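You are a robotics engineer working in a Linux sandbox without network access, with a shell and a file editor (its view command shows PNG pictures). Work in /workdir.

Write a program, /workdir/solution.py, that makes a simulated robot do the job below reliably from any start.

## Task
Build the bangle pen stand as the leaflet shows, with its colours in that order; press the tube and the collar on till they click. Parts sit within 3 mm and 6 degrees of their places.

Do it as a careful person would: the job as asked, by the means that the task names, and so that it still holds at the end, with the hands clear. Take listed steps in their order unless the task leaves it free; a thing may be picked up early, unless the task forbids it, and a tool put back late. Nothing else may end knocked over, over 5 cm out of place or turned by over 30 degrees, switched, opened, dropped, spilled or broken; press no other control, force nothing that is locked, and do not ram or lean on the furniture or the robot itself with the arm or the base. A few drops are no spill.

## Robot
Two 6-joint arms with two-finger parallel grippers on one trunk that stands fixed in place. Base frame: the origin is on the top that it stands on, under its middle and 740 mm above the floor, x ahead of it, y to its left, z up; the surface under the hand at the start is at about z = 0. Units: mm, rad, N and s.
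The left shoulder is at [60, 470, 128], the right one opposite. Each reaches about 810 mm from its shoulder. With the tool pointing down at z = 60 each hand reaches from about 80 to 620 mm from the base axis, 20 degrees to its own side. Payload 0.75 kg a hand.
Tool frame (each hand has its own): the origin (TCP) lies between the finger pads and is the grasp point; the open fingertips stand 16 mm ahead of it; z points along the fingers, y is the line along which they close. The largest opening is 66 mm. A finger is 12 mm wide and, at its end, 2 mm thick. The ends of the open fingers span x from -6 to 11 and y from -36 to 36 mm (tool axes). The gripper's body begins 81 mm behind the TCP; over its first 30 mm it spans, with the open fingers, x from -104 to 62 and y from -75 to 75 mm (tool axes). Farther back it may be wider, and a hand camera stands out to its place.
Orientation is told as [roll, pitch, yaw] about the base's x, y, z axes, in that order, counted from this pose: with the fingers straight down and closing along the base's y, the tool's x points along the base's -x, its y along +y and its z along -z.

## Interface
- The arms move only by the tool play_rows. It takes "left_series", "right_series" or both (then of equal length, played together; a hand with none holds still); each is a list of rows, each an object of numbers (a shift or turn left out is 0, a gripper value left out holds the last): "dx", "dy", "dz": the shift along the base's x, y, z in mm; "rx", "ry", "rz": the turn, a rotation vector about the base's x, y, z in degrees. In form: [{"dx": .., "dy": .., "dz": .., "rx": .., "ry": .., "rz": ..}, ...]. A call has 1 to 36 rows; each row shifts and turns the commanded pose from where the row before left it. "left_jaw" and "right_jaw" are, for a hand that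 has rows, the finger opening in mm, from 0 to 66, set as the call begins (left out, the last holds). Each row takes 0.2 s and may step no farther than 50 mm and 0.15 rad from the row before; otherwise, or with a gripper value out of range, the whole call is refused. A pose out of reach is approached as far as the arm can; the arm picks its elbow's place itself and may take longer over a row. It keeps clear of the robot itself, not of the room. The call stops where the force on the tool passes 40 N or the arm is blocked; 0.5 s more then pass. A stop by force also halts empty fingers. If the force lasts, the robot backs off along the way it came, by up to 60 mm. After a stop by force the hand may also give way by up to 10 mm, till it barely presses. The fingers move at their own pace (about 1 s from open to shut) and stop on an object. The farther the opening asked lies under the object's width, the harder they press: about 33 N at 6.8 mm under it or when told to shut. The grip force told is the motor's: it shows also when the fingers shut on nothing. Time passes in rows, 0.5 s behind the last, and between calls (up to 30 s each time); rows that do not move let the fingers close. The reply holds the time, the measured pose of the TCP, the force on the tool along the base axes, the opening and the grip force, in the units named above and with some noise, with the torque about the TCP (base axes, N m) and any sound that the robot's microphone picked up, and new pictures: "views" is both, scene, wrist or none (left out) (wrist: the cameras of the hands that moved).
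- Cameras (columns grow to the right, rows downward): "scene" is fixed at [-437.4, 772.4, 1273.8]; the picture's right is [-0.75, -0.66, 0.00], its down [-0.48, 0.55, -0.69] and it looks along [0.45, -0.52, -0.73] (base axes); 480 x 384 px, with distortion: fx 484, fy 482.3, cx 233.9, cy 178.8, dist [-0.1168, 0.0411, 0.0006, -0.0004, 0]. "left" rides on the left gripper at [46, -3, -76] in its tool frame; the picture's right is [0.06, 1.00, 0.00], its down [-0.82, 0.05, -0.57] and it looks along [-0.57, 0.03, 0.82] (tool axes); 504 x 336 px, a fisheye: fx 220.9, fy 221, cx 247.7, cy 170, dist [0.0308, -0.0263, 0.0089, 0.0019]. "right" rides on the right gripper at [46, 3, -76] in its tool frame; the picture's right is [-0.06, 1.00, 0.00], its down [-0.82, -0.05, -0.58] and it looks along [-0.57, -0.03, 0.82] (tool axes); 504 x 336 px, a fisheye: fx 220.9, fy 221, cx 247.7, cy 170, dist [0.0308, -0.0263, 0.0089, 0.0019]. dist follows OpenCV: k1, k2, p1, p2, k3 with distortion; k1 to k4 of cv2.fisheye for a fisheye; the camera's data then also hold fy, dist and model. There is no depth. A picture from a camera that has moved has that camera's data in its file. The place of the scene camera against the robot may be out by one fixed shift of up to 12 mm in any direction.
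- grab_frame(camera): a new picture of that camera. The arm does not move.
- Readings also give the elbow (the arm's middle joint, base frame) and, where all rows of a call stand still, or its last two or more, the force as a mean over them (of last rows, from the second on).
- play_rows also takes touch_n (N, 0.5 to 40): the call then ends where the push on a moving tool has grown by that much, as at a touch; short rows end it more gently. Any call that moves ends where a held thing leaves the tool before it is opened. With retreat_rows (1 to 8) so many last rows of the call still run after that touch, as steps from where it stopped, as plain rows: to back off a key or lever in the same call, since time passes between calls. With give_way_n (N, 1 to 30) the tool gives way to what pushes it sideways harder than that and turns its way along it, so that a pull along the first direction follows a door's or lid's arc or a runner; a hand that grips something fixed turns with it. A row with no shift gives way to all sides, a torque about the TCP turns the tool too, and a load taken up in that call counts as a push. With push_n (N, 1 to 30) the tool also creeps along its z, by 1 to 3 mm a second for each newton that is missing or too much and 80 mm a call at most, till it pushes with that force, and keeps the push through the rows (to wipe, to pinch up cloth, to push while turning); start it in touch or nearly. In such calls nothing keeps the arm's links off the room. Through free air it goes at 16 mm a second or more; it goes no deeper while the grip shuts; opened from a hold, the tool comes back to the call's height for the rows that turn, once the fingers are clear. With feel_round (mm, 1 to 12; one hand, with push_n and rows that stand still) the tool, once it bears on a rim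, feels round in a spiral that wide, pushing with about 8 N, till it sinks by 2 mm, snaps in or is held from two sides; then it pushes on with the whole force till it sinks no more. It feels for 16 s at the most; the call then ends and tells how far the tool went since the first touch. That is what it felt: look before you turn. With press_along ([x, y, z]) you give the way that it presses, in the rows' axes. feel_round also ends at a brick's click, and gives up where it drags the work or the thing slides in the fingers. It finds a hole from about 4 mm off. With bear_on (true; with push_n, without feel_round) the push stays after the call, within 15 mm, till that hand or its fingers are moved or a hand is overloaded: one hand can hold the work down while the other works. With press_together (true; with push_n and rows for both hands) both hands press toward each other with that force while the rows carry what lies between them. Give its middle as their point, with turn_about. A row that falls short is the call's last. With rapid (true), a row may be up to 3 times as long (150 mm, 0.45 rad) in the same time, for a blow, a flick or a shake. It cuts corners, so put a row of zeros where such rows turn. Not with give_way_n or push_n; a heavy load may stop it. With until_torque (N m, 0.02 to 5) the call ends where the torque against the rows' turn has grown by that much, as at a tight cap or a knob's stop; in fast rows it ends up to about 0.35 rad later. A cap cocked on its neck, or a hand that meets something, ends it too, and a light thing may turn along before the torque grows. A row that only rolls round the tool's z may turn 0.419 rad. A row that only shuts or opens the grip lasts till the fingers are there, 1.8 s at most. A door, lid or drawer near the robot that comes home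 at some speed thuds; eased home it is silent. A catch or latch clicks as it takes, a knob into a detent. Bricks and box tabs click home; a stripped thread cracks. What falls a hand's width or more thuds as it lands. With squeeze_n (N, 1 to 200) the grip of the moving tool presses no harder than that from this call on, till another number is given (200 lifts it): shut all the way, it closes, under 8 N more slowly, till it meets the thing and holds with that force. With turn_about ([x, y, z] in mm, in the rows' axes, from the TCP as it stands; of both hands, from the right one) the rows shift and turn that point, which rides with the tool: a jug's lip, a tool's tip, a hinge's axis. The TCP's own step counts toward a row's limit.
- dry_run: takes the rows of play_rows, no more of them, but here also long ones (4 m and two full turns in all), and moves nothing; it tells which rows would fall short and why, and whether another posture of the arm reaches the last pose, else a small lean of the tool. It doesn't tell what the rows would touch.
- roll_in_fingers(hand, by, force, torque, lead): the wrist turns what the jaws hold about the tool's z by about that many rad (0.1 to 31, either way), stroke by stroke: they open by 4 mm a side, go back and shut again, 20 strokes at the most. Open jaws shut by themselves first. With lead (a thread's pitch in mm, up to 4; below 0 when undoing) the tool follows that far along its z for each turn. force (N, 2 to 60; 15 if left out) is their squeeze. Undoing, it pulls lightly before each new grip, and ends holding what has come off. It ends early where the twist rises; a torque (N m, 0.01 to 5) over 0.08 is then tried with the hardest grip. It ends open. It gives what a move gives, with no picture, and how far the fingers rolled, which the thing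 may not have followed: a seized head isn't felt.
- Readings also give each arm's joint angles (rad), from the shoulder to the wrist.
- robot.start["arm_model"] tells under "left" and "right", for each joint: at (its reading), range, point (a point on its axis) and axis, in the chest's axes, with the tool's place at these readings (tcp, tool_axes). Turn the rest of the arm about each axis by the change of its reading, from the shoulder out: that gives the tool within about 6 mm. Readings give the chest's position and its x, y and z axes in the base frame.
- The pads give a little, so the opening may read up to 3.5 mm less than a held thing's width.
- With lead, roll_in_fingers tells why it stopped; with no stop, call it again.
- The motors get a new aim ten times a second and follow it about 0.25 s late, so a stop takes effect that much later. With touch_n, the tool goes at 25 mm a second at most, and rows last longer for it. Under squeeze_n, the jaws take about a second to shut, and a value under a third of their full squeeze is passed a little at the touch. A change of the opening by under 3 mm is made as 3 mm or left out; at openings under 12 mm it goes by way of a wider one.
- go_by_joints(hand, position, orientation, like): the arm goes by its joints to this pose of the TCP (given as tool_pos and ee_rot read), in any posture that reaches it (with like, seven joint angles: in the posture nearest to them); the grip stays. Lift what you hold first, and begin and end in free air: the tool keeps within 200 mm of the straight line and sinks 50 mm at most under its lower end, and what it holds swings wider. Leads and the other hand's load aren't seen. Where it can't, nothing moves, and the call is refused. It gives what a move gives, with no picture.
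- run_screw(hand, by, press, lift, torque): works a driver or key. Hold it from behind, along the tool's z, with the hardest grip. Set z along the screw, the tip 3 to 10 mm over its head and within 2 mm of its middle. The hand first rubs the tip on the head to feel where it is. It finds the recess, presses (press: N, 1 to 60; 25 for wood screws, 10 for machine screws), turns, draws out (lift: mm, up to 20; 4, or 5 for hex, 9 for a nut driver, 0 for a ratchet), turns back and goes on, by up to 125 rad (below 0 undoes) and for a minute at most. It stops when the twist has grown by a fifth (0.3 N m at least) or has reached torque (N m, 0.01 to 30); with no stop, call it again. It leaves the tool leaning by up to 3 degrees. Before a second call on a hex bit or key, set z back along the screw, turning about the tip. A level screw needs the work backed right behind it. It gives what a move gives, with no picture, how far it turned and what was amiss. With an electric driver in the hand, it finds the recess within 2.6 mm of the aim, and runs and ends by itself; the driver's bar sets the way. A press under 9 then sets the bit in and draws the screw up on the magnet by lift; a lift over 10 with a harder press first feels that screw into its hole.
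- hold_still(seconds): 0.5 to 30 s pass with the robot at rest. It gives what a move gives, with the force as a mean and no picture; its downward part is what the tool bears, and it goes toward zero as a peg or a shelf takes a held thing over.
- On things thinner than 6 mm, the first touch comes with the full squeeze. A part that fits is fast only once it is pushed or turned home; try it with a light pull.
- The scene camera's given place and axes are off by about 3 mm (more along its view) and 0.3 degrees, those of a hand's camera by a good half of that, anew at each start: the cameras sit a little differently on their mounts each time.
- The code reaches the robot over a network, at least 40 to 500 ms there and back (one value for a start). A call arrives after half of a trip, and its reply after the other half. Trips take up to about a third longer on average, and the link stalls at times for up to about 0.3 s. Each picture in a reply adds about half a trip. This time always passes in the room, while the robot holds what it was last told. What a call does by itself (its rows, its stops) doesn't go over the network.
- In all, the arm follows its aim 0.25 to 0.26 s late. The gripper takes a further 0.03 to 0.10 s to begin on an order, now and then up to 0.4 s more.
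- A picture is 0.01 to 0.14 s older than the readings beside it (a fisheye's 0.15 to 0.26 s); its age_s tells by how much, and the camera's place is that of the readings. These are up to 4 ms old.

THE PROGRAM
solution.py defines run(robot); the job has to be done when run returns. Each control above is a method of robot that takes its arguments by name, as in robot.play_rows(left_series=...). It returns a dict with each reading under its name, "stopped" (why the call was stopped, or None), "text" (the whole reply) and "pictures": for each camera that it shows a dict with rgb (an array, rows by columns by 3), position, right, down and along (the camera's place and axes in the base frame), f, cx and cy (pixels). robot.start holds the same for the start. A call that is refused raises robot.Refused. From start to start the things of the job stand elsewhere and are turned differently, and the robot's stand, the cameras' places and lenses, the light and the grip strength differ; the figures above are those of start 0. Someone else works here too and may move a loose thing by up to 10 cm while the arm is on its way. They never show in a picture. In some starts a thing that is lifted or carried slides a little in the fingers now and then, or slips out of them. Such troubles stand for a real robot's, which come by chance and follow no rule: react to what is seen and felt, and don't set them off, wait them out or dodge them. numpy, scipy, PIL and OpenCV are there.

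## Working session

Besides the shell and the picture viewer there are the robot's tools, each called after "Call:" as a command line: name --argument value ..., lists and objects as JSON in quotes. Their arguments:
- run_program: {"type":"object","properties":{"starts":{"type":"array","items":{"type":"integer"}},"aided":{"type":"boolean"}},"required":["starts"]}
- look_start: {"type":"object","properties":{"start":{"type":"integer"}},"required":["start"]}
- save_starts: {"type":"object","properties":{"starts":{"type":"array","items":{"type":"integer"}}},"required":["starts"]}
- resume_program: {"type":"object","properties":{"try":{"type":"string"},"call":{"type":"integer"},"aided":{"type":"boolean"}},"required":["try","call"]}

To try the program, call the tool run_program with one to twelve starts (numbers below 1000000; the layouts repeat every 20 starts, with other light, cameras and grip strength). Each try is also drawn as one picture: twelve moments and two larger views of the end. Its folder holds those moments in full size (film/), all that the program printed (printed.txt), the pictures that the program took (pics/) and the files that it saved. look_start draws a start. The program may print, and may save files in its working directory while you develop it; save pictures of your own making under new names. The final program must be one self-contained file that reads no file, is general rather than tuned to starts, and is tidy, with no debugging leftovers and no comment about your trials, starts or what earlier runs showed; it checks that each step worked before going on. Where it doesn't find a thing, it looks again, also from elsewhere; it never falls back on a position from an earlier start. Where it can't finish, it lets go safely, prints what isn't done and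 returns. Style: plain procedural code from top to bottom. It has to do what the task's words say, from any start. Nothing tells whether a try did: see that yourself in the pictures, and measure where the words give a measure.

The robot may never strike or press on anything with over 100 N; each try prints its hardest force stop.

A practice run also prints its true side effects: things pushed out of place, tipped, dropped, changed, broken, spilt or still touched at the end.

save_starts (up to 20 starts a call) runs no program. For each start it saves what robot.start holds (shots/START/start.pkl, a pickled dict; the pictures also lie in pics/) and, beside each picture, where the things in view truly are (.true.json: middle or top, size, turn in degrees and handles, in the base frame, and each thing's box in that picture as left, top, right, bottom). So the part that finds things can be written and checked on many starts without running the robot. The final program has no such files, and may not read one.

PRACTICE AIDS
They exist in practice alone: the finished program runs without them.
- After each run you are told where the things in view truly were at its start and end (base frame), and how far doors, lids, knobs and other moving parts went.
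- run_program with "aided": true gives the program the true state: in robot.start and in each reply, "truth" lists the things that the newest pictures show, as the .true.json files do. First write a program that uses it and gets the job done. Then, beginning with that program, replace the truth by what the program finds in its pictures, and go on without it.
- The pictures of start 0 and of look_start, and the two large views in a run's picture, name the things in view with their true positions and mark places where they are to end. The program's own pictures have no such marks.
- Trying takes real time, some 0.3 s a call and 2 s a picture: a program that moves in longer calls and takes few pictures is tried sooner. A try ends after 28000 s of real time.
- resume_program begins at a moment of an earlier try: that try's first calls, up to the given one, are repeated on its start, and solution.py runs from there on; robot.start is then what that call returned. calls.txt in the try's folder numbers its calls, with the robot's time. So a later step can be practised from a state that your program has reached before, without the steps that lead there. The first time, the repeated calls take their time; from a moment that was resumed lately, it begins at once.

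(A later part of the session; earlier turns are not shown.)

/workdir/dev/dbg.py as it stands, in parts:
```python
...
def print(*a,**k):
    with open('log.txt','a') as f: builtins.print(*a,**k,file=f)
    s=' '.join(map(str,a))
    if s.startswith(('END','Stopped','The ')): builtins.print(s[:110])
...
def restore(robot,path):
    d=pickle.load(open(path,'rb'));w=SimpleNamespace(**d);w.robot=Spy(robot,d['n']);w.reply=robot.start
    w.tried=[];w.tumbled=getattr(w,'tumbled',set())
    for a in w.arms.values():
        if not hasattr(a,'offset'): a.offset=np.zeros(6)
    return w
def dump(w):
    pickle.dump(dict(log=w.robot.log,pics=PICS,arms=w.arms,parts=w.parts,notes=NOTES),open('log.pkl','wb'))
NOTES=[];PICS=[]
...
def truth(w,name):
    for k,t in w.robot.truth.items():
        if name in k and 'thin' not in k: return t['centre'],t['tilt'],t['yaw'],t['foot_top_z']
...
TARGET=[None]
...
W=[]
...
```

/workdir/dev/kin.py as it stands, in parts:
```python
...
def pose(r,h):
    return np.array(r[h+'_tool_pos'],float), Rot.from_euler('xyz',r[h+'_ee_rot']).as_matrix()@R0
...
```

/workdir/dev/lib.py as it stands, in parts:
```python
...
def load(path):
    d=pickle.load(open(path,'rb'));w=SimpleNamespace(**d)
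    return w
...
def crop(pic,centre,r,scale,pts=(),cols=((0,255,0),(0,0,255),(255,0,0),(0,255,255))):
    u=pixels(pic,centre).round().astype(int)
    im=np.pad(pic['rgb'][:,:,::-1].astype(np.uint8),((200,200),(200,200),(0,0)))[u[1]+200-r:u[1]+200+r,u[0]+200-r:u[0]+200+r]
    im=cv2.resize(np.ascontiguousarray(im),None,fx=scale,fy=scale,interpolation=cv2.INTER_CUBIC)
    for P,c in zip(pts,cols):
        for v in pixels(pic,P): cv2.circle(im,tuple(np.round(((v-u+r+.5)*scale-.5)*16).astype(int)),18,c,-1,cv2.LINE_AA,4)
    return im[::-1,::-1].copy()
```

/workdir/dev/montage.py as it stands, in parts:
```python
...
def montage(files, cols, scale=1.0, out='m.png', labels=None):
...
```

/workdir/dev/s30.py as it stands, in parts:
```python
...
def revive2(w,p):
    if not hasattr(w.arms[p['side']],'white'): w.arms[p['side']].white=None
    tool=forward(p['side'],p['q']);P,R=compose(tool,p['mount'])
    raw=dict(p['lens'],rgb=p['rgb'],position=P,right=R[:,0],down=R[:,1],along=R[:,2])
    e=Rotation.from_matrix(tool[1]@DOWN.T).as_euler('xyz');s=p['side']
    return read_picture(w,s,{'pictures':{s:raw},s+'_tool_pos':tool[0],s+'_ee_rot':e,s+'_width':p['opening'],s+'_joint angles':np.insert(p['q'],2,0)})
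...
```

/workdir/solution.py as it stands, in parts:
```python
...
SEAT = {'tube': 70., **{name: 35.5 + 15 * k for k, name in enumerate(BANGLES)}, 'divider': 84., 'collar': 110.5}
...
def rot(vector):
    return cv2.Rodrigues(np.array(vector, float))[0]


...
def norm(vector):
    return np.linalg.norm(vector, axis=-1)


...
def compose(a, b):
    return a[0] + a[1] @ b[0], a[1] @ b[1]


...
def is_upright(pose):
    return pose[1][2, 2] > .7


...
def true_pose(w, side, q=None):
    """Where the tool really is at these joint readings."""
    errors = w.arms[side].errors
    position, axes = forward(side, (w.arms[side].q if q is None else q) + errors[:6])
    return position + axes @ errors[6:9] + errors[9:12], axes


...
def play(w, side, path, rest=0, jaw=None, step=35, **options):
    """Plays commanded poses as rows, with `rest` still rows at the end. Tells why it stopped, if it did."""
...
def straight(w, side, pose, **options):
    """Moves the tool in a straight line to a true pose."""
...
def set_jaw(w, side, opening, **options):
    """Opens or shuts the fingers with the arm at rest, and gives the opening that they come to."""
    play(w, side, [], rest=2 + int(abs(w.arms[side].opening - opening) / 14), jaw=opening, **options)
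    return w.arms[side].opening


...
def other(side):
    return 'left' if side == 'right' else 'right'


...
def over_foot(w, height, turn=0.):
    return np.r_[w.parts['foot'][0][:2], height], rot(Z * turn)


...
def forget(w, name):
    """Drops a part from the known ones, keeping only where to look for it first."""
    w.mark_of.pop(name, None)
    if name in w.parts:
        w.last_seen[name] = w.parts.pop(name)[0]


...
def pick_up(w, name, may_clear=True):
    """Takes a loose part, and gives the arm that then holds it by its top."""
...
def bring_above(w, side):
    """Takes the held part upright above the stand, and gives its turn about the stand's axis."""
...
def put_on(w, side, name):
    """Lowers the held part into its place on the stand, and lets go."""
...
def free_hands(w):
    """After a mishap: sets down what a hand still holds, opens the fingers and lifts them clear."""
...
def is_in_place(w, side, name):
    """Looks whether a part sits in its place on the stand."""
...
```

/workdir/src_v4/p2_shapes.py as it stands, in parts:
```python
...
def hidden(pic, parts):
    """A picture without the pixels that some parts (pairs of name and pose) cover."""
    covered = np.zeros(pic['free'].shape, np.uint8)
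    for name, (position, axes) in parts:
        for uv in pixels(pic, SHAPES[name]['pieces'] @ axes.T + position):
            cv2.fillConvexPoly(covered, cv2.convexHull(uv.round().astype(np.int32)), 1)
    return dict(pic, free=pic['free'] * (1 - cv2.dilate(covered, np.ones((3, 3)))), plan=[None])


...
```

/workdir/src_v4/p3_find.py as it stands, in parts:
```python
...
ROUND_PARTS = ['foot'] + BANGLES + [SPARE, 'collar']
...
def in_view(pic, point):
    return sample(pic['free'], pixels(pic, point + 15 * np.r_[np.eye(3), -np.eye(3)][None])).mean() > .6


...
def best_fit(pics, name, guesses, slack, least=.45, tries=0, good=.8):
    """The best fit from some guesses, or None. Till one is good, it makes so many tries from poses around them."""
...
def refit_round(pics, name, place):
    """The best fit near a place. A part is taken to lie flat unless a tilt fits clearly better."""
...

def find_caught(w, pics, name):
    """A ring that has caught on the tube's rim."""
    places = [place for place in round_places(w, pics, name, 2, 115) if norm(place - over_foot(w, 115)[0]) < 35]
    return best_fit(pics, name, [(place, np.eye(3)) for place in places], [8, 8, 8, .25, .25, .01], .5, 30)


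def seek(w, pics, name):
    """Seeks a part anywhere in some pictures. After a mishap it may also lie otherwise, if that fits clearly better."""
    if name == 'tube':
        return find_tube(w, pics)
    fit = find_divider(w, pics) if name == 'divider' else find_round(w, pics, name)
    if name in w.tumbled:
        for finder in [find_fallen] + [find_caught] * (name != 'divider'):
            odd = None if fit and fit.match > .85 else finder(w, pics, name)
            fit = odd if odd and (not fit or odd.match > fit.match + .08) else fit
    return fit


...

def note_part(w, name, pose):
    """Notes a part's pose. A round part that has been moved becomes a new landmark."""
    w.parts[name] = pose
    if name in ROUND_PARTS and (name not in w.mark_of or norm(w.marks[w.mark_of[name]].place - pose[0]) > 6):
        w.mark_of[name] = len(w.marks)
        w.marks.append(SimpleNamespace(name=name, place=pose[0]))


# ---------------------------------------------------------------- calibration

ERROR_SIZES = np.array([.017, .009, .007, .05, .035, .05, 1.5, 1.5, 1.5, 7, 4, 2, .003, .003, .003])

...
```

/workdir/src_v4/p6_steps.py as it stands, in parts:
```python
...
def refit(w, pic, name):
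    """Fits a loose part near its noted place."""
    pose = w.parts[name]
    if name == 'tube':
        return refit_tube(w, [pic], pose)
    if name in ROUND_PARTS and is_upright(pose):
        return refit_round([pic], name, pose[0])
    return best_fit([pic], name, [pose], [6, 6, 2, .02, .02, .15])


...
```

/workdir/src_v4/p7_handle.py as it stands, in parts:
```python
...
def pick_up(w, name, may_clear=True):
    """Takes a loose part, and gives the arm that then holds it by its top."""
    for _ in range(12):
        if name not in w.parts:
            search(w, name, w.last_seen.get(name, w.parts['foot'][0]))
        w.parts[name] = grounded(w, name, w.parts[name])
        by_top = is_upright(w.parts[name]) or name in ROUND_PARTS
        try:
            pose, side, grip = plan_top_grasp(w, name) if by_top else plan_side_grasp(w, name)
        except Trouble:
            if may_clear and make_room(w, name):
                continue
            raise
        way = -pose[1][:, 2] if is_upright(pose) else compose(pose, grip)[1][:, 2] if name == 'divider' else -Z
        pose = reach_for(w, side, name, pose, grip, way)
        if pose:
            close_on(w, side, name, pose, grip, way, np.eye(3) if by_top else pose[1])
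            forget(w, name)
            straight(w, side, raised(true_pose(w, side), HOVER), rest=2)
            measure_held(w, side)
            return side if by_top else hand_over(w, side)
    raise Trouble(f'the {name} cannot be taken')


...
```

View /workdir/m.png

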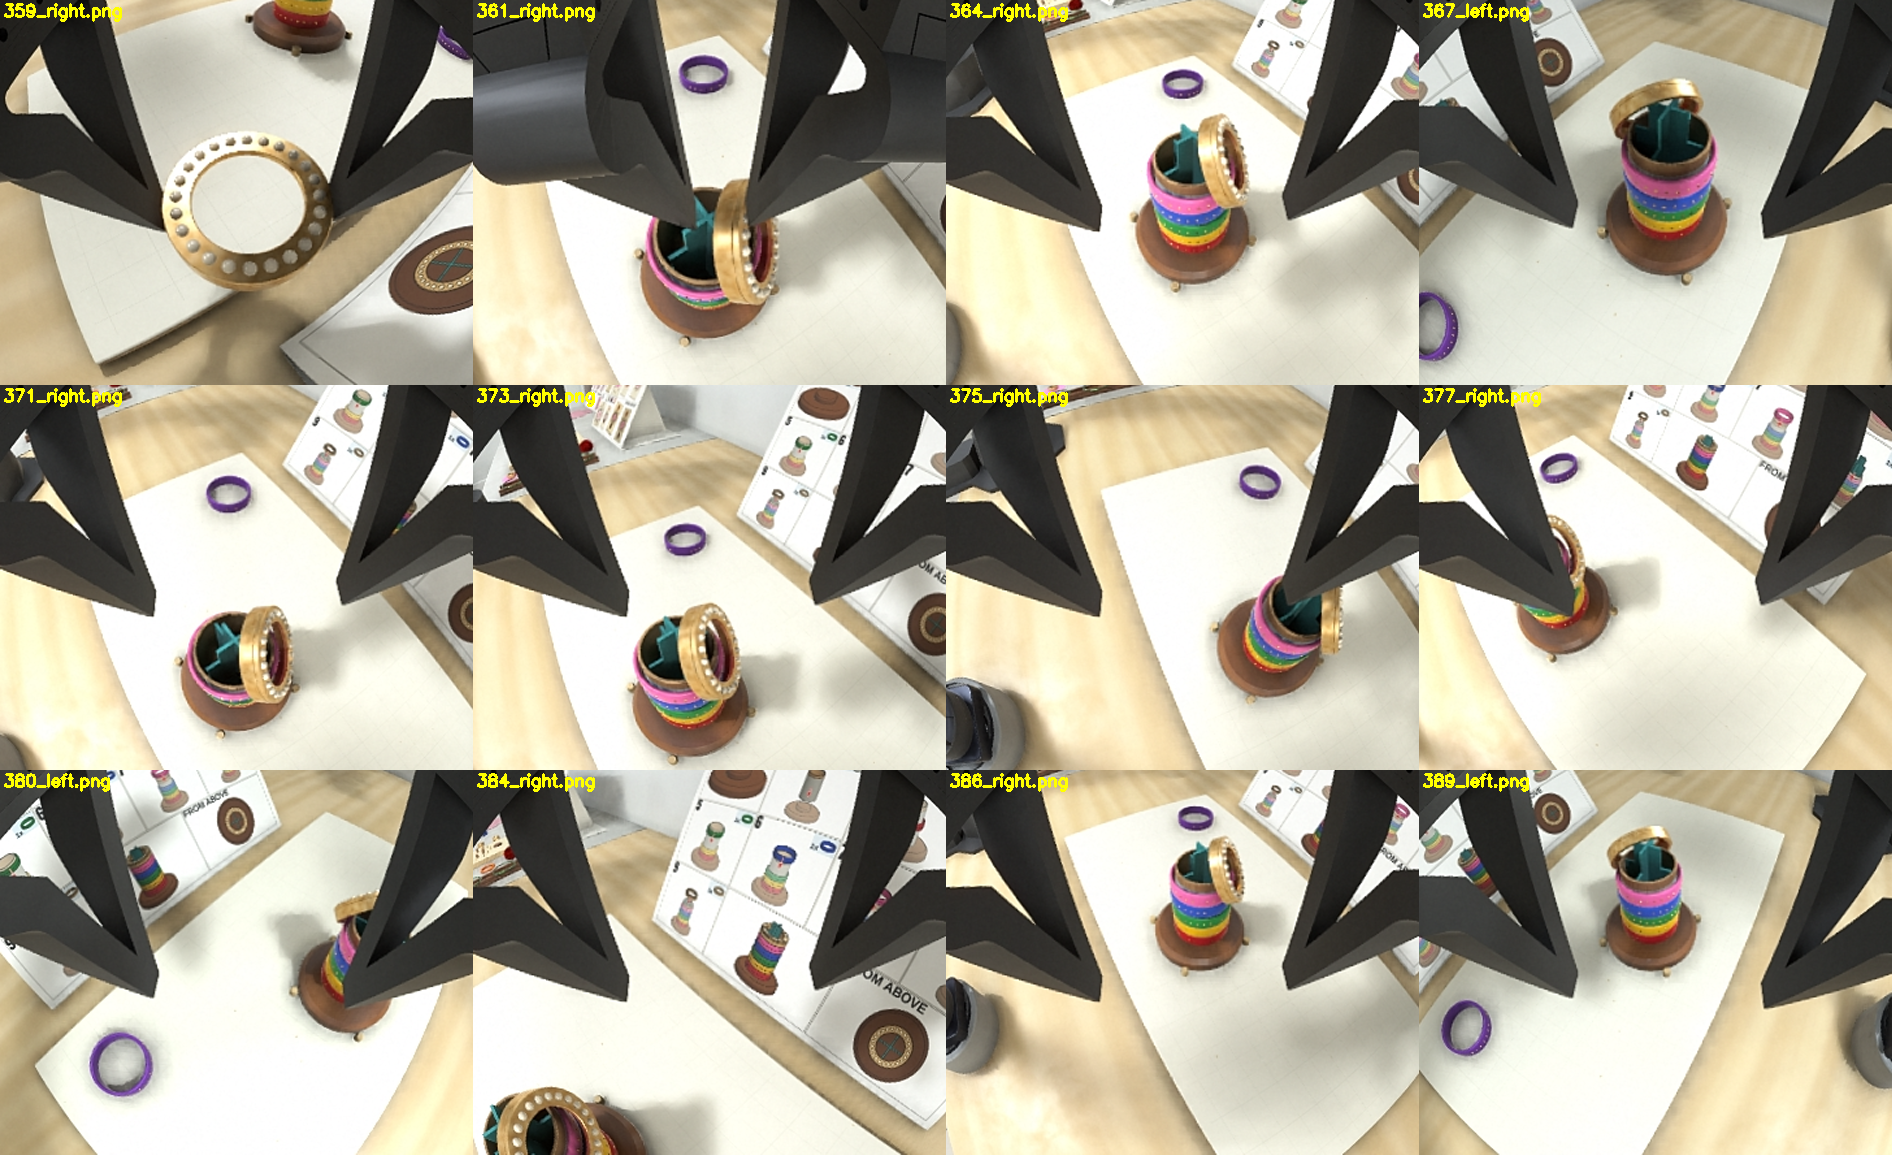

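```bash
cd /workdir; python - <<'E'
p='src/p2_shapes.py';s=open(p).read()
s=s.replace("np.ones((3, 3)))), plan=[None])","np.ones((3, 3)))), plan=[None], whole=pic)")
s=s.replace('''"""A picture without the pixels that some parts (pairs of name and pose) cover."""''','''"""A picture without the pixels that some parts (pairs of name and pose) cover. It keeps the whole one, too."""''')
open(p,'w').write(s)
p='src/p3_find.py';s=open(p).read()
old=s[s.index("def find_caught"):s.index("def seek(w")]
new='''def is_caught(w, pose):
    """Whether a ring at this pose is up on the stand."""
    return pose[0][2] > 80 and norm(pose[0][:2] - w.parts['foot'][0][:2]) < 45


def find_caught(w, pics, name):
    """A ring that has caught on the tube's rim: it lies on it, hangs off to one side or dips into the tube."""
    ways = [(5, 120, .25), (13, 117, .6), (21, 110, 1.), (-12, 123, .5), (-6, 128, 1.2)]
    guesses = [compose(over_foot(w, height, heading), (aside * X, rot(Y * tilt)))
               for heading in np.radians(range(0, 360, 30)) for aside, height, tilt in ways]
    pics = [pic['whole'] for pic in pics if in_view(pic['whole'], guesses[0][0])]
    return pics and best_fit(pics, name, guesses, [6, 6, 6, .2, .2, .2], .5, 90)


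'''
s=s.replace(old,new);open(p,'w').write(s)
p='src/p6_steps.py';s=open(p).read()
s=s.replace('''    if name in ROUND_PARTS and is_upright(pose):
        return refit_round([pic], name, pose[0])
''','''    if name in ROUND_PARTS and is_caught(w, pose):
        return best_fit([pic['whole']], name, [pose], [5, 5, 5, .15, .15, .15], .45, 45)
    if name in ROUND_PARTS and is_upright(pose):
        return refit_round([pic], name, pose[0])
''')
open(p,'w').write(s)
E
cat > dev/inject3.py <<'E'


# ======== dev only: repeated off-centre drops over the stand
def run(robot):
    w=restore(robot,CK);W.append(w);rng=np.random.default_rng(SEED);(side,),=[tuple(w.held)];name=w.held[side].name;TARGET[0]=name
    try:
        for k in range(DROPS):
            bring_above(w,side);a=rng.uniform(0,6.28);r=rng.uniform(*OFF)
            P=true_pose(w,side);straight(w,side,(P[0]+[r*np.cos(a),r*np.sin(a),rng.uniform(0,10)],P[1]),rest=2)
            set_jaw(w,side,66);play(w,side,[],rest=4)
            forget(w,name);free_hands(w);w.tried=[];w.tumbled.add(name)
            there=is_in_place(w,side,name) or is_in_place(w,other(side),name)
            print('   XX DROP',k,round(r),round(np.degrees(a)),'call',w.robot.n,'inplace',there,truth(w,name),truth(w,'foot'))
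            NOTES.append(('drop',w.robot.n,truth(w,name)))
            if there:
                if name=='collar' or name=='divider': break
                w.parts[name]=over_foot(w,SEAT[name])
            for attempt in range(2):
                try:
                    side=pick_up(w,name);print('   XX TAKEN',w.robot.n,truth(w,name),truth(w,'foot'));break
                except Trouble as e:
                    print('   XX FAILED',e);forget(w,name);free_hands(w)
            else: break
        else:
            w.clicked=False;put_on(w,side,name);print('   XX FINAL',is_in_place(w,side,name),truth(w,name),truth(w,'foot'))
    finally: dump(w);print('END calls',w.robot.n,'t',w.reply['clock'])
E
cat > dev/drop.sh <<'E'
#!/bin/bash
# drop.sh RUN PART SEED DROPS LO HI
cd /workdir; R=$(ls -d runs/$1* | head -1)
cat src/p*.py dev/dbg.py dev/inject3.py > solution.py
echo "CK='/workdir/$R/ck_put_$2.pkl';SEED=$3;DROPS=$4;OFF=($5,$6)" >> solution.py
grep "checkpoint put_$2 " $R/log.txt | tail -1
E
chmod +x dev/drop.sh; dev/drop.sh 048_start200 collar 1 6 10 20
```

```text
== checkpoint put_collar call 352 t 735.2
```

Call:
resume_program --try "048_start200" --call 352 --aided true

```text
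start 200: the program ran to its end; ended at 1861 s after 383 calls; force stops 0; side effects: none; picture: runs/050_start200/film.png
truly, at the start (base frame, mm): red silk bangle middle [323.0, 157.0, 20.0], turned -19.0 degrees; yellow silk bangle middle [174.0, -173.0, 14.0], turned -24.0 degrees; green silk bangle middle [438.0, -20.0, 20.0], turned 14.0 degrees; blue silk bangle middle [177.0, 63.0, 14.0], turned 64.0 degrees; pink silk bangle middle [280.0, -223.0, 20.0], turned -168.0 degrees; card divider middle [433.0, 65.0, 58.0], turned -107.0 degrees; card tube middle [424.0, 165.0, 37.0], turned 155.0 degrees; pearl collar middle [447.0, -120.0, 18.0], turned 36.0 degrees; round foot middle [303.0, 40.0, 25.0], turned -90.0 degrees; cream work board middle [343.0, 40.0, 10.0], turned -90.0 degrees; purple silk bangle middle [413.0, 240.0, 20.0], turned -90.0 degrees; pen stand leaflet middle [621.0, 24.0, 133.0], turned -86.0 degrees
truly, at the end (base frame, mm): red silk bangle middle [304.0, 39.0, 36.0], turned -79.0 degrees; yellow silk bangle middle [304.0, 40.0, 51.0], turned -41.0 degrees; green silk bangle middle [304.0, 38.0, 66.0], turned 35.0 degrees; blue silk bangle middle [305.0, 38.0, 81.0], turned 92.0 degrees; pink silk bangle middle [304.0, 38.0, 96.0], turned -144.0 degrees; card divider middle [303.0, 40.0, 84.0], turned -179.0 degrees; card tube middle [304.0, 39.0, 70.0], turned 159.0 degrees; pearl collar middle [291.0, 54.0, 111.0], turned 36.0 degrees; round foot middle [304.0, 39.0, 25.0], turned -89.0 degrees; cream work board middle [343.0, 40.0, 10.0], turned -90.0 degrees; purple silk bangle middle [413.0, 240.0, 20.0], turned -90.0 degrees; pen stand leaflet middle [621.0, 24.0, 133.0], turned -86.0 degrees
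END calls 735 t 1860.5
```

```bash
cd /workdir/runs/050_start200; grep -v "axis\|glide\|checkpoint" log.txt | cut -c1-220 | head -90
```

```text
  [374] inplace collar False [ -1.8   4.6 110.1] [ 1.7 -1.5  1.8] m0.30 v0.99 ([287.0, 40.0, 115.0], 50, 73.0, [81.0, 148.0]) ([303.0, 40.0, 25.0], 0, -90.0, [12.0, 38.0])
NOT IN PLACE collar 374
  [377] inplace collar False [ -2.8   0.9 114.5] [-0.8  1.2  3.5] m0.16 v0.99 ([287.0, 40.0, 115.0], 50, 73.0, [81.0, 148.0]) ([303.0, 40.0, 25.0], 0, -90.0, [12.0, 38.0])
NOT IN PLACE collar 377
   XX DROP 0 20 184 call 377 inplace False ([287.0, 40.0, 115.0], 50, 73.0, [81.0, 148.0]) ([303.0, 40.0, 25.0], 0, -90.0, [12.0, 38.0])
  reach right collar lean 14
  [381] refit collar None ([287.0, 40.0, 115.0], 50, 73.0, [81.0, 148.0])
  SEARCH collar [ 243.2 -156.5   17.5]
  SEARCH found 383 [288.7  44.  114.4] ax[-44.   -0.5  36.7] ([287.0, 40.0, 115.0], 50, 73.0, [81.0, 148.0])
  reach left collar lean 0
   MOVED collar [288.7  44.   17.5] [286.9  43.6 114.7] ([287.0, 40.0, 115.0], 50, 73.0, [81.0, 148.0])
  [387] refit collar ('[286.7  43.6 114.8] ax[-43.8   2.2  36.9]', array([-0.2, -0. ,  0.1]), 0.85, 0.91) ([287.0, 40.0, 115.0], 50, 73.0, [81.0, 148.0])
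  [389] refit collar None ([287.0, 40.0, 115.0], 50, 73.0, [81.0, 148.0])
  reach left collar lean 0
  [393] refit collar None ([287.0, 40.0, 115.0], 50, 73.0, [81.0, 148.0])
  reach left collar lean 0
   MOVED collar [285.7  43.2  17.5] [287.1  43.3 114.6] ([287.0, 40.0, 115.0], 50, 73.0, [81.0, 148.0])
  [396] refit collar ('[287.   43.3 114.7] ax[-43.1  -0.4  37.7]', array([-0.1,  0. ,  0.1]), 0.81, 0.87) ([287.0, 40.0, 115.0], 50, 73.0, [81.0, 148.0])
   MOVED collar [287.1  43.3  17.5] [287.3  43.  114.7] ([287.0, 40.0, 115.0], 50, 73.0, [81.0, 148.0])
  [398] refit collar ('[287.3  43.  114.7] ax[-43.6  -0.2  37.1]', array([ 0., -0., -0.]), 0.81, 0.94) ([287.0, 40.0, 115.0], 50, 73.0, [81.0, 148.0])
   XX close_on something stops the fingers short of the collar
   XX FAILED something stops the fingers short of the collar
  SEARCH collar [287.3  43.  114.7]
  SEARCH found 406 [288.   43.  113.5] ax[-44.8  -1.7  35.7] ([288.0, 40.0, 114.0], 50, 74.0, [81.0, 148.0])
  reach left collar lean 0
   MOVED collar [288.   43.   17.5] [287.   42.9 114.8] ([288.0, 40.0, 114.0], 50, 74.0, [81.0, 148.0])
  [409] refit collar ('[287.1  42.9 114.8] ax[-42.7  -3.6  38.1]', array([ 0.1, -0. , -0. ]), 0.83, 0.91) ([288.0, 40.0, 114.0], 50, 74.0, [81.0, 148.0])
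  reach left collar lean 14
   MOVED collar [287.   42.9  17.5] [286.8  43.2 114.5] ([288.0, 40.0, 114.0], 50, 74.0, [81.0, 148.0])
  [412] refit collar ('[286.7  43.2 114.6] ax[-43.8  -0.2  36.9]', array([-0.1,  0. ,  0.1]), 0.9, 0.99) ([288.0, 40.0, 114.0], 50, 74.0, [81.0, 148.0])
  reach left collar lean 0
  [416] refit collar None ([288.0, 40.0, 114.0], 50, 74.0, [81.0, 148.0])
  reach left collar lean 0
   MOVED collar [286.6  42.5  17.5] [287.1  42.8 114.9] ([288.0, 40.0, 114.0], 50, 74.0, [81.0, 148.0])
  [419] refit collar ('[287.2  42.7 114.7] ax[-42.9  -1.2  37.9]', array([ 0.2, -0.2, -0.1]), 0.81, 0.79) ([288.0, 40.0, 114.0], 50, 74.0, [81.0, 148.0])
  reach left collar lean 21
   MOVED collar [287.1  42.8  17.5] [287.3  42.3 114.5] ([288.0, 40.0, 114.0], 50, 74.0, [81.0, 148.0])
  [422] refit collar ('[287.4  42.3 116.5] ax[-44.1  -0.8  36.5]', array([ 0. , -0.1,  2.1]), 0.77, 0.99) ([288.0, 40.0, 114.0], 50, 74.0, [81.0, 148.0])
  reach left collar lean 0
   MOVED collar [287.3  42.3  17.5] [286.7  42.3 114.8] ([288.0, 40.0, 114.0], 50, 74.0, [81.0, 148.0])
  [425] refit collar ('[287.   42.5 114.2] ax[-43.3  -0.3  37.5]', array([ 0.3,  0.2, -0.7]), 0.83, 0.79) ([288.0, 40.0, 114.0], 50, 74.0, [81.0, 148.0])
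  reach left collar lean 14
  [428] refit collar None ([288.0, 40.0, 114.0], 50, 74.0, [81.0, 148.0])
  reach left collar lean 0
   MOVED collar [286.9  43.4  17.5] [287.3  42.8 114.2] ([288.0, 40.0, 114.0], 50, 74.0, [81.0, 148.0])
  [431] refit collar ('[287.2  42.7 114.2] ax[-43.5  -0.3  37.3]', array([-0.1, -0.1,  0.1]), 0.8, 0.96) ([288.0, 40.0, 114.0], 50, 74.0, [81.0, 148.0])
   MOVED collar [287.3  42.8  17.5] [286.6  43.4 115.3] ([288.0, 40.0, 114.0], 50, 74.0, [81.0, 148.0])
  [433] refit collar ('[287.5  42.9 114.7] ax[-44.1  -1.   36.6]', array([ 0.8, -0.4, -0.6]), 0.82, 0.95) ([288.0, 40.0, 114.0], 50, 74.0, [81.0, 148.0])
   closed [440] tcp [277.3  41.6 122.8] lag [  2.2   4.1 -12.7] F [-1.1, 7.9, 0.3] w 57.4 14.1
  [442] held l collar [-0.4  0.4 12. ] ax[ -6.    0.3 -57. ] m0.82 v0.86 | rel [-16.1  -2.8 167.8] ax[-41.4  -5.4  39.3] w 57.4 ([288.0, 37.0, 167.0], 47, 76.0, [134.0, 200.0])
   XX TAKEN 442 ([288.0, 37.0, 167.0], 47, 76.0, [134.0, 200.0]) ([303.0, 40.0, 25.0], 0, -89.0, [12.0, 38.0])
  [464] inplace collar False [  1.   -3.1 110.3] [-0.1  2.1 -4. ] m0.21 v0.99 ([314.0, 40.0, 117.0], 35, 63.0, [89.0, 145.0]) ([303.0, 40.0, 25.0], 0, -89.0, [12.0, 38.0])
NOT IN PLACE collar 464
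  [467] inplace collar False [ -0.4  -0.5 114.1] [-0.6  2.6  0.2] m0.12 v0.99 ([314.0, 40.0, 117.0], 35, 63.0, [89.0, 145.0]) ([303.0, 40.0, 25.0], 0, -89.0, [12.0, 38.0])
NOT IN PLACE collar 467
   XX DROP 1 13 341 call 467 inplace False ([314.0, 40.0, 117.0], 35, 63.0, [89.0, 145.0]) ([303.0, 40.0, 25.0], 0, -89.0, [12.0, 38.0])
  reach left collar lean 0
  [471] refit collar None ([314.0, 40.0, 117.0], 35, 63.0, [89.0, 145.0])
  SEARCH collar [243.2 203.6  17.5]
  SEARCH found 473 [313.2  41.6 115. ] ax[32.9 -0.1 46.9] ([314.0, 40.0, 117.0], 35, 63.0, [89.0, 145.0])
  reach left collar lean 21
  [476] refit collar None ([314.0, 40.0, 117.0], 35, 63.0, [89.0, 145.0])
  reach left collar lean 0
   MOVED collar [311.9  43.2  17.5] [311.6  43.9 123.1] ([314.0, 40.0, 117.0], 35, 63.0, [89.0, 145.0])
  [480] refit collar ('[311.8  43.8 122.3] ax[32.4  0.3 47.3]', array([ 0.2, -0.2, -0.8]), 0.79, 0.99) ([314.0, 40.0, 117.0], 35, 63.0, [89.0, 145.0])
  reach left collar lean 21
   MOVED collar [311.6  43.9  17.5] [315.3  43.1 119.6] ([314.0, 40.0, 117.0], 35, 63.0, [89.0, 145.0])
  [483] refit collar ('[313.6  42.9 117.4] ax[32.4 -3.4 47.2]', array([-1.7, -0.2, -2.2]), 0.76, 0.99) ([314.0, 40.0, 117.0], 35, 63.0, [89.0, 145.0])
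   MOVED collar [315.3  43.1  17.5] [313.6  43.  117.4] ([314.0, 40.0, 117.0], 35, 63.0, [89.0, 145.0])
  [485] refit collar ('[313.6  43.  117.5] ax[28.7  1.7 49.6]', array([-0. , -0. ,  0.1]), 0.71, 0.99) ([314.0, 40.0, 117.0], 35, 63.0, [89.0, 145.0])
   closed [490] tcp [316.7  42.2 131.2] lag [  0.7   0.8 -24.7] F [10.6, -13.8, 2.4] w 57.4 12.4
  [492] held l collar [-0.2 -0.7 13.2] ax[ 15.6  -3.8 -55. ] m0.85 v0.90 | rel [  8.8   0.5 165.2] ax[27.6  0.8 50.2] w 57.4 ([312.0, 41.0, 164.0], 34, 63.0, [137.0, 191.0])
   XX TAKEN 492 ([312.0, 41.0, 164.0], 34, 63.0, [137.0, 191.0]) ([303.0, 40.0, 25.0], 0, -89.0, [12.0, 38.0])
  [515] inplace collar False [  1.1  -1.7 111.4] [1.6 1.2 2.8] m0.15 v0.99 ([308.0, 29.0, 118.0], 38, -136.0, [89.0, 147.0]) ([303.0, 40.0, 25.0], 0, -89.0, [12.0, 38.0])
NOT IN PLACE collar 515
  [518] inplace collar False [  3.7  -1.3 110.3] [ 0.3 -1.5  0.3] m0.27 v0.99 ([308.0, 29.0, 118.0], 38, -136.0, [89.0, 147.0]) ([303.0, 40.0, 25.0], 0, -89.0, [12.0, 38.0])
NOT IN PLACE collar 518
   XX DROP 2 14 298 call 518 inplace False ([308.0, 29.0, 118.0], 38, -136.0, [89.0, 147.0]) ([303.0, 40.0, 25.0], 0, -89.0, [12.0, 38.0])
  reach left collar lean 0
  [522] refit collar None ([308.0, 29.0, 118.0], 38, -136.0, [89.0, 147.0])
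  reach right collar lean 14
  [526] refit collar None ([308.0, 29.0, 118.0], 38, -136.0, [89.0, 147.0])
  reach left collar lean 0
  [530] refit collar None ([308.0, 29.0, 118.0], 38, -136.0, [89.0, 147.0])
  reach right collar lean 14
   MOVED collar [308.   33.1  17.5] [309.1  32.2 118.7] ([308.0, 29.0, 118.0], 38, -136.0, [89.0, 147.0])
  [534] refit collar ('[309.   32.4 118.4] ax[ 10.7 -33.5  45.2]', array([-0. ,  0.2, -0.3]), 0.72, 0.99) ([308.0, 29.0, 118.0], 38, -136.0, [89.0, 147.0])
  reach right collar lean 14
   MOVED collar [309.1  32.2  17.5] [309.4  33.1 119. ] ([308.0, 29.0, 118.0], 38, -136.0, [89.0, 147.0])
  [538] refit collar ('[309.4  33.2 118.9] ax[ 10.  -20.8  52.4]', array([-0. ,  0.1, -0.1]), 0.75, 0.99) ([308.0, 29.0, 118.0], 38, -136.0, [89.0, 147.0])
```

```bash
cd /workdir; grep "XX DROP\|XX FAIL\|XX TAKEN" runs/050_start200/log.txt | cut -c1-150 | tail -n +6; python - <<'E'
p='src/p3_find.py';s=open(p).read()
old=s[s.index("def note_part"):s.index("# ---------------------------------------------------------------- calibration")]
new='''def note_part(w, name, pose):
    """Notes a part's pose. A round part that has been moved becomes a new landmark, if it lies down flat enough."""
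    w.parts[name] = pose
    if name not in ROUND_PARTS or not is_upright(pose) or pose[0][2] > 80:
        w.mark_of.pop(name, None)
    elif name not in w.mark_of or norm(w.marks[w.mark_of[name]].place - pose[0]) > 6:
        w.mark_of[name] = len(w.marks)
        w.marks.append(SimpleNamespace(name=name, place=pose[0]))


'''
s=s.replace(old,new);open(p,'w').write(s)
p='src/p7_handle.py';s=open(p).read()
s=s.replace('''        way = -pose[1][:, 2] if is_upright(pose) else compose(pose, grip)[1][:, 2] if name == 'divider' else -Z
''','''        way = compose(pose, grip)[1][:, 2] if name == 'divider' else -Z
        way = -pose[1][:, 2] if is_upright(pose) or is_caught(w, pose) else way
''')
open(p,'w').write(s)
p='dev/inject3.py';s=open(p).read()
s=s.replace("set_jaw(w,side,66);play(w,side,[],rest=4)","set_jaw(w,side,66);play(w,side,[],rest=4);set_jaw(w,side,30)")
open(p,'w').write(s)
E
dev/drop.sh 048_start200 collar 2 6 10 24
```

```text
   XX DROP 2 14 298 call 518 inplace False ([308.0, 29.0, 118.0], 38, -136.0, [89.0, 147.0]) ([303.0, 40.0, 25.0], 0, -89.0, [12.0, 38.0])
   XX TAKEN 575 ([307.0, 30.0, 172.0], 39, -136.0, [142.0, 202.0]) ([303.0, 40.0, 25.0], 0, -89.0, [12.0, 38.0])
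   XX DROP 3 18 10 call 600 inplace False ([318.0, 40.0, 114.0], 48, -19.0, [85.0, 144.0]) ([303.0, 40.0, 25.0], 0, -89.0, [12.0, 38.0])
   XX FAILED the collar cannot be taken
   XX TAKEN 665 ([318.0, 41.0, 164.0], 48, -20.0, [134.0, 194.0]) ([303.0, 40.0, 25.0], 0, -89.0, [12.0, 38.0])
   XX DROP 4 18 119 call 691 inplace False ([291.0, 57.0, 111.0], 60, 31.0, [83.0, 140.0]) ([303.0, 40.0, 25.0], 0, -89.0, [12.0, 38.0])
   XX FAILED there is no room to take the collar
   XX FAILED something stops the fingers short of the collar
== checkpoint put_collar call 352 t 735.2
```

Call:
resume_program --try "048_start200" --call 352 --aided true

```text
start 200: the program ran to its end; ended at 1439 s after 241 calls; force stops 0; side effects: none; picture: runs/051_start200/film.png
truly, at the start (base frame, mm): red silk bangle middle [323.0, 157.0, 20.0], turned -19.0 degrees; yellow silk bangle middle [174.0, -173.0, 14.0], turned -24.0 degrees; green silk bangle middle [438.0, -20.0, 20.0], turned 14.0 degrees; blue silk bangle middle [177.0, 63.0, 14.0], turned 64.0 degrees; pink silk bangle middle [280.0, -223.0, 20.0], turned -168.0 degrees; card divider middle [433.0, 65.0, 58.0], turned -107.0 degrees; card tube middle [424.0, 165.0, 37.0], turned 155.0 degrees; pearl collar middle [447.0, -120.0, 18.0], turned 36.0 degrees; round foot middle [303.0, 40.0, 25.0], turned -90.0 degrees; cream work board middle [343.0, 40.0, 10.0], turned -90.0 degrees; purple silk bangle middle [413.0, 240.0, 20.0], turned -90.0 degrees; pen stand leaflet middle [621.0, 24.0, 133.0], turned -86.0 degrees
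truly, at the end (base frame, mm): red silk bangle middle [303.0, 40.0, 36.0], turned -79.0 degrees; yellow silk bangle middle [303.0, 41.0, 51.0], turned -42.0 degrees; green silk bangle middle [303.0, 40.0, 66.0], turned 35.0 degrees; blue silk bangle middle [303.0, 41.0, 81.0], turned 93.0 degrees; pink silk bangle middle [304.0, 40.0, 96.0], turned -151.0 degrees; card divider middle [302.0, 39.0, 84.0], turned 175.0 degrees; card tube middle [303.0, 40.0, 70.0], turned 159.0 degrees; pearl collar middle [302.0, 40.0, 118.0], turned 57.0 degrees; round foot middle [303.0, 40.0, 25.0], turned -89.0 degrees; cream work board middle [343.0, 40.0, 10.0], turned -90.0 degrees; purple silk bangle middle [413.0, 240.0, 20.0], turned -90.0 degrees; pen stand leaflet middle [621.0, 24.0, 133.0], turned -86.0 degrees; thin bangle middle [258.0, 720.0, 18.0], turned -90.0 degrees; thin bangle middle [356.0, 720.0, 18.0], turned -90.0 degrees; bangle rest middle [258.0, 720.0, 8.0], turned -90.0 degrees
END calls 593 t 1438.7
```

```bash
cd /workdir/runs/051_start200; grep -v "axis\|glide\|checkpoint\|NOT IN\|inplace collar" log.txt | sed 's/\.0\b//g; s/(\[30[234], [34][0189], 25\].*//' | cut -c1-170 | head -90
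```

```text
   XX DROP 0 14 94 call 364 inplace False ([304, 55, 115], 48, 56, [82, 147]) 
  reach left collar lean 0
  [367] refit collar ('[304.7  58.7 115.4] ax[ 3.9 42.7 38. ]', array([-1.4, -3.5,  1.9]), 0.66, 0.99) ([304, 55, 115], 48, 56, [82, 147])
  [369] refit collar ('[304.6  58.3 115.1] ax[ 3.1 42.9 37.9]', array([-1.6, -3.9,  1.6]), 0.69, 0.99) ([304, 55, 115], 48, 56, [82, 147])
   closed [374] tcp [306.   68.8 123.1] lag [ -1.7   4.4 -12.7] F [-5.2, 6.5, 0.9] w 58.3 13.8
  [376] held l collar [-1.3  0.7 13. ] ax[ -1.9  -0.1 -57.3] m0.73 v0.88 | rel [  2.2  14.3 165. ] ax[ 3.4 42.2 38.6] w 58.3 ([305, 54, 164], 47, 53, [132, 197])
   XX TAKEN 376 ([305, 54, 164], 47, 53, [132, 197]) 
   XX DROP 1 18 33 call 388 inplace False ([319, 54, 110], 64, 116, [73, 148]) 
  SEARCH collar [322.8  57.4 165. ]
  SEARCH found 391 [317.6  56.1 110. ] ax[43.2 30.6 21.9] ([319, 54, 110], 64, 116, [73, 148])
  reach left collar lean 0
  [395] refit collar ('[319.6  56.7 111.9] ax[39.5 32.2 26.2]', array([1.9, 0.6, 1.9]), 0.81, 0.99) ([319, 54, 110], 64, 116, [73, 148])
  [397] refit collar ('[318.7  56.4 111.8] ax[40.1 31.9 25.7]', array([1. , 0.3, 1.8]), 0.82, 0.99) ([319, 54, 110], 64, 116, [73, 148])
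   closed [402] tcp [328.1  62.9 117.9] lag [  0.    2.  -11.4] F [-2.2, 2.3, 2.1] w 58.3 13.3
  [404] held l collar [ 1.1 -0.2 12.1] ax[  0.7   0.6 -57.3] m0.86 v0.89 | rel [ 16.5  12.2 162.5] ax[40.3 31.5 25.8] w 58.3 ([319, 52, 161], 63, 115, [124, 199])
   XX TAKEN 404 ([319, 52, 161], 63, 115, [124, 199]) 
   XX DROP 2 11 68 call 417 inplace False ([307, 47, 127], 2, -151, [121, 134]) 
  reach left collar lean 0
  [421] refit collar ('[306.5  50.5 127.8] ax[-1.   2.1 57.3]', array([0.2, 0.3, 0.8]), 0.76, 0.99) ([307, 47, 127], 2, -151, [121, 134])
  reach left collar lean 0
  [425] refit collar ('[306.3  51.  127.8] ax[-2.2  3.2 57.2]', array([-0. , -0. ,  0.2]), 0.85, 0.99) ([307, 47, 127], 2, -151, [121, 134])
  reach left collar lean 0
  [429] refit collar ('[306.5  50.2 127.9] ax[-1.   1.2 57.3]', array([0. , 0.3, 0.6]), 0.81, 0.99) ([307, 47, 127], 2, -151, [121, 134])
  reach left collar lean 0
  [433] refit collar ('[306.2  50.5 128.2] ax[-2.   3.8 57.1]', array([-0. , -0.3,  1.3]), 0.85, 0.99) ([307, 47, 127], 2, -151, [121, 134])
  reach left collar lean 0
  [437] refit collar ('[306.8  50.5 127.6] ax[-0.9  1.9 57.3]', array([ 0. ,  0. , -0.1]), 0.88, 0.99) ([307, 47, 127], 2, -151, [121, 134])
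  reach left collar lean 0
  [440] refit collar ('[306.4  50.8 127.4] ax[-1.3  2.8 57.2]', array([-0.2, -0.2,  0.9]), 0.87, 0.99) ([307, 47, 127], 2, -151, [121, 134])
  reach right collar lean 21
  [444] refit collar ('[307.7  50.9 128. ] ax[-1.2  2.1 57.2]', array([ 0.4,  0.6, -1.3]), 0.86, 0.99) ([307, 47, 127], 2, -151, [121, 134])
  reach left collar lean 0
  [448] refit collar ('[306.9  50.6 128.4] ax[-2.4  2.7 57.2]', array([-0.8, -0.3,  0.4]), 0.62, 0.99) ([307, 47, 127], 2, -151, [121, 134])
  [450] refit collar ('[306.8  50.7 128. ] ax[-2.7  2.5 57.2]', array([-0.9, -0.2, -0. ]), 0.63, 0.99) ([307, 47, 127], 2, -151, [121, 134])
   closed [456] tcp [306.2  51.3 140.1] lag [ -2.2   0.1 -10. ] F [-0.9, 2.2, 1.6] w 58.3 13.1
  [458] held l collar [ 0.5 -0.5 12.2] ax[ -0.6   1.5 -57.3] m0.78 v0.88 | rel [  3.9   7.1 179.4] ax[-2.5  1.7 57.2] w 58.3 ([307, 48, 179], 3, -151, [172, 186])
   XX TAKEN 458 ([307, 48, 179], 3, -151, [172, 186]) 
   XX DROP 3 18 237 call 470 inplace False ([271, -42, 18], 180, -8, [12, 23]) 
  reach right collar lean 14
  [474] refit collar ('[271.3 -37.3  17. ] ax[-0.1  0.  57.3]', array([ 0. , -0.1, -0.5]), 0.77, 0.99) ([271, -42, 18], 180, -8, [12, 23])
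  [476] refit collar ('[271.5 -36.9  17.2] ax[-0.1  0.  57.3]', array([ 0.1,  0.1, -0.3]), 0.79, 0.99) ([271, -42, 18], 180, -8, [12, 23])
   closed [482] tcp [271.  -41.8  29.5] lag [ -2.3  -2.1 -16.9] F [3.9, 7, -0.4] w 58 12.7
  [484] held r collar [ 2.   0.1 13.9] ax[ 31.8   2.8 -47.6] m0.85 v0.90 | rel [-35.5 -80.3  69.5] ax[-0.1 18.4 54.3] w 58 ([266, -42, 71], 179, -8, [65, 77])
   XX TAKEN 484 ([266, -42, 71], 179, -8, [65, 77]) 
   XX DROP 4 19 156 call 496 inplace False ([224, 48, 18], 0, 145, [12, 23]) 
  reach left collar lean 14
  [499] refit collar ('[224.1  51.5  17.3] ax[-0.1  0.1 57.3]', array([-0. ,  0.1, -0.2]), 0.74, 0.99) ([224, 48, 18], 0, 145, [12, 23])
  [501] refit collar ('[223.9  51.5  17.1] ax[ 0.   0.1 57.3]', array([-0.2,  0. , -0.4]), 0.65, 0.99) ([224, 48, 18], 0, 145, [12, 23])
   closed [506] tcp [219.8  51.7  30.5] lag [-1.9  2.8 -8.4] F [-0.1, -0.1, 4] w 57.4 14.4
  [508] held l collar [ 1.2 -0.9 13.7] ax[ 14.1   1.7 -55.5] m0.76 v0.90 | rel [-77.9   8.9  70.3] ax[ 0.7 -1.1 57.3] w 57.4 ([225, 50, 70], 0, 146, [64, 76])
   XX TAKEN 508 ([225, 50, 70], 0, 146, [64, 76]) 
   XX DROP 5 24 228 call 520 inplace False ([238, -26, 18], 180, 64, [12, 23]) 
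  reach right collar lean 14
  [524] refit collar ('[238.8 -21.4  15.6] ax[-0.  -0.  57.3]', array([ 0. , -0. , -0.1]), 0.86, 0.99) ([238, -26, 18], 180, 64, [12, 23])
  reach left collar lean 14
  [529] refit collar ('[238.8 -22.5  14. ] ax[ 7.2 14.8 54.9]', array([-0.3, -0. , -3.4]), 0.7, 0.99) ([238, -26, 18], 180, 64, [12, 23])
  reach left collar lean 28
  [532] refit collar ('[238.7 -21.4  15.7] ax[14.4 29.2 47.1]', array([-0.3,  0.7, -1.7]), 0.74, 0.99) ([238, -26, 18], 180, 64, [12, 23])
  reach right collar lean 49
  [536] refit collar ('[237.1 -22.2  15.4] ax[-9.7 -1.3 56.5]', array([-0. ,  0. , -0.1]), 0.76, 0.82) ([238, -26, 18], 180, 64, [12, 23])
  reach left collar lean 7
  [540] refit collar ('[239.1 -22.3  15.2] ax[ 8.1 10.2 55.8]', array([ 0. , -0.1, -2.2]), 0.81, 0.99) ([238, -26, 18], 180, 64, [12, 23])
  reach right collar lean 42
  [544] refit collar ('[238.6 -21.3  16.2] ax[ 0.1 -0.  57.3]', array([-0.4,  0.9, -1.2]), 0.51, 0.94) ([238, -26, 18], 180, 64, [12, 23])
  reach left collar lean 7
  [548] refit collar ('[237.3 -22.4  13.9] ax[-37.9  -7.7  42.2]', array([-1.8, -0.2, -3.5]), 0.68, 0.99) ([238, -26, 18], 180, 64, [12, 23])
   MOVED collar [239.1 -22.2  17.4] [237.3 -22.4  23. ] ([238, -26, 18], 180, 64, [12, 23])
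  reach left collar lean 0
  [552] refit collar ('[239.2 -22.5  12.8] ax[-12.    1.8  56. ]', array([ 0.1, -0.3, -4.6]), 0.68, 0.99) ([238, -26, 18], 180, 64, [12, 23])
  reach left collar lean 7
  [556] refit collar ('[239.7 -22.   15. ] ax[-0.1 -0.  57.3]', array([ 0.7,  0.2, -2.5]), 0.51, 0.99) ([238, -26, 18], 180, 64, [12, 23])
  reach right collar lean 21
  [560] refit collar ('[238.6 -21.   15.8] ax[ 0.1  0.  57.3]', array([-0.5,  1.2, -1.6]), 0.56, 0.99) ([238, -26, 18], 180, 64, [12, 23])
  [562] refit collar ('[238.5 -21.4  16.6] ax[ 0.2 -0.  57.3]', array([-0.3,  0.7, -0.8]), 0.58, 0.99) ([238, -26, 18], 180, 64, [12, 23])
   closed [567] tcp [235.9 -25.9  30.7] lag [-2.6  0.3 -3.2] F [-0.6, -0.7, 6.7] w 57.7 13.3
  [569] held r collar [ 0.2 -0.3 14.3] ax[-19.1  -1.  -54. ] m0.52 v0.83 | rel [-65.7 -64.8  68.3] ax[ 0.6 -1.7 57.3] w 57.7 ([236, -25, 69], 180, 65, [63, 75])
   XX TAKEN 569 ([236, -25, 69], 180, 65, [63, 75]) 
  [571] held r collar [ 0.5 -0.1 14.1] ax[-19.3  -0.1 -54. ] m0.62 v0.84 | rel [  2.3  -1.2 149.5] ax[-0.6  0.7 57.3] w 57.7 ([304, 39, 150], 178, 58, [143, 156])
  [576] held r collar [ 2.3 -0.  17.7] ax[ -8.3  -0.1 -56.7] m0.55 v0.85 | rel [ -0.7   0.  122.5] ax[ -4.3 -10.   56.3] w 57.7 ([302, 40, 127], 178, 57, [120, 133])
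  [577] held r collar [ 1.5 -0.2 18.5] ax[ -8.3  -0.9 -56.7] m0.53 v0.88 | rel [ -0.3   0.6 120.8] ax[ -3.5 -10.1  56.3] w 57.7 ([302, 40, 126], 178, 57, [119, 133])
  [580] held r collar [ 1.9 -0.2 18.5] ax[ -8.8  -0.7 -56.6] m0.53 v0.89 | rel [ -0.3  -0.7 126.2] ax[ 0.2  0.8 57.3] w 57.7 ([302, 40, 131], 167, 55, [118, 144])
  [588] held r collar [ 1.3 -0.1 20.7] ax[ -4.   -1.7 -57.1] m0.59 v0.92 | rel [  0.7   1.4 110.5] ax[-1.3 -4.9 57.1] w 57.4 ([303, 41, 118], 180, 57, [112, 123])
   XX FINAL False ([302, 40, 118], 180, 57, [112, 123]) 
END calls 593 t 1438.7
```

```bash
cd /workdir/dev; cat > s53.py <<'E'
from s30 import *
def state(run):
    d=pickle.load(open(f'/workdir/runs/{run}/log.pkl','rb'));return SimpleNamespace(arms=d['arms'],parts=d['parts']),d
if __name__=='__main__':
    w,d=state('051_start200');ims=[]
    for n,P in ((474,[271,-37,17.5]),(476,[271,-37,17.5]),(499,[224,51.5,17.5]),(501,[224,51.5,17.5]),(524,[238.8,-21.4,17.5]),(562,[238.8,-21.4,17.5]),(484,None),(508,None),(569,None),(571,None)):
        pic=revive2(w,[p for p in d['pics'] if p.get('n')==n][0])
        if P is None: P=[x for x in d['notes'] if x[0]=='held' and x[1]==n][0][5][0]
        ims.append(crop(pic,np.array(P,float),80,2))
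    montage(ims,5,1,'/workdir/m.png')
E
python s53.py
```

```text
(no output)
```

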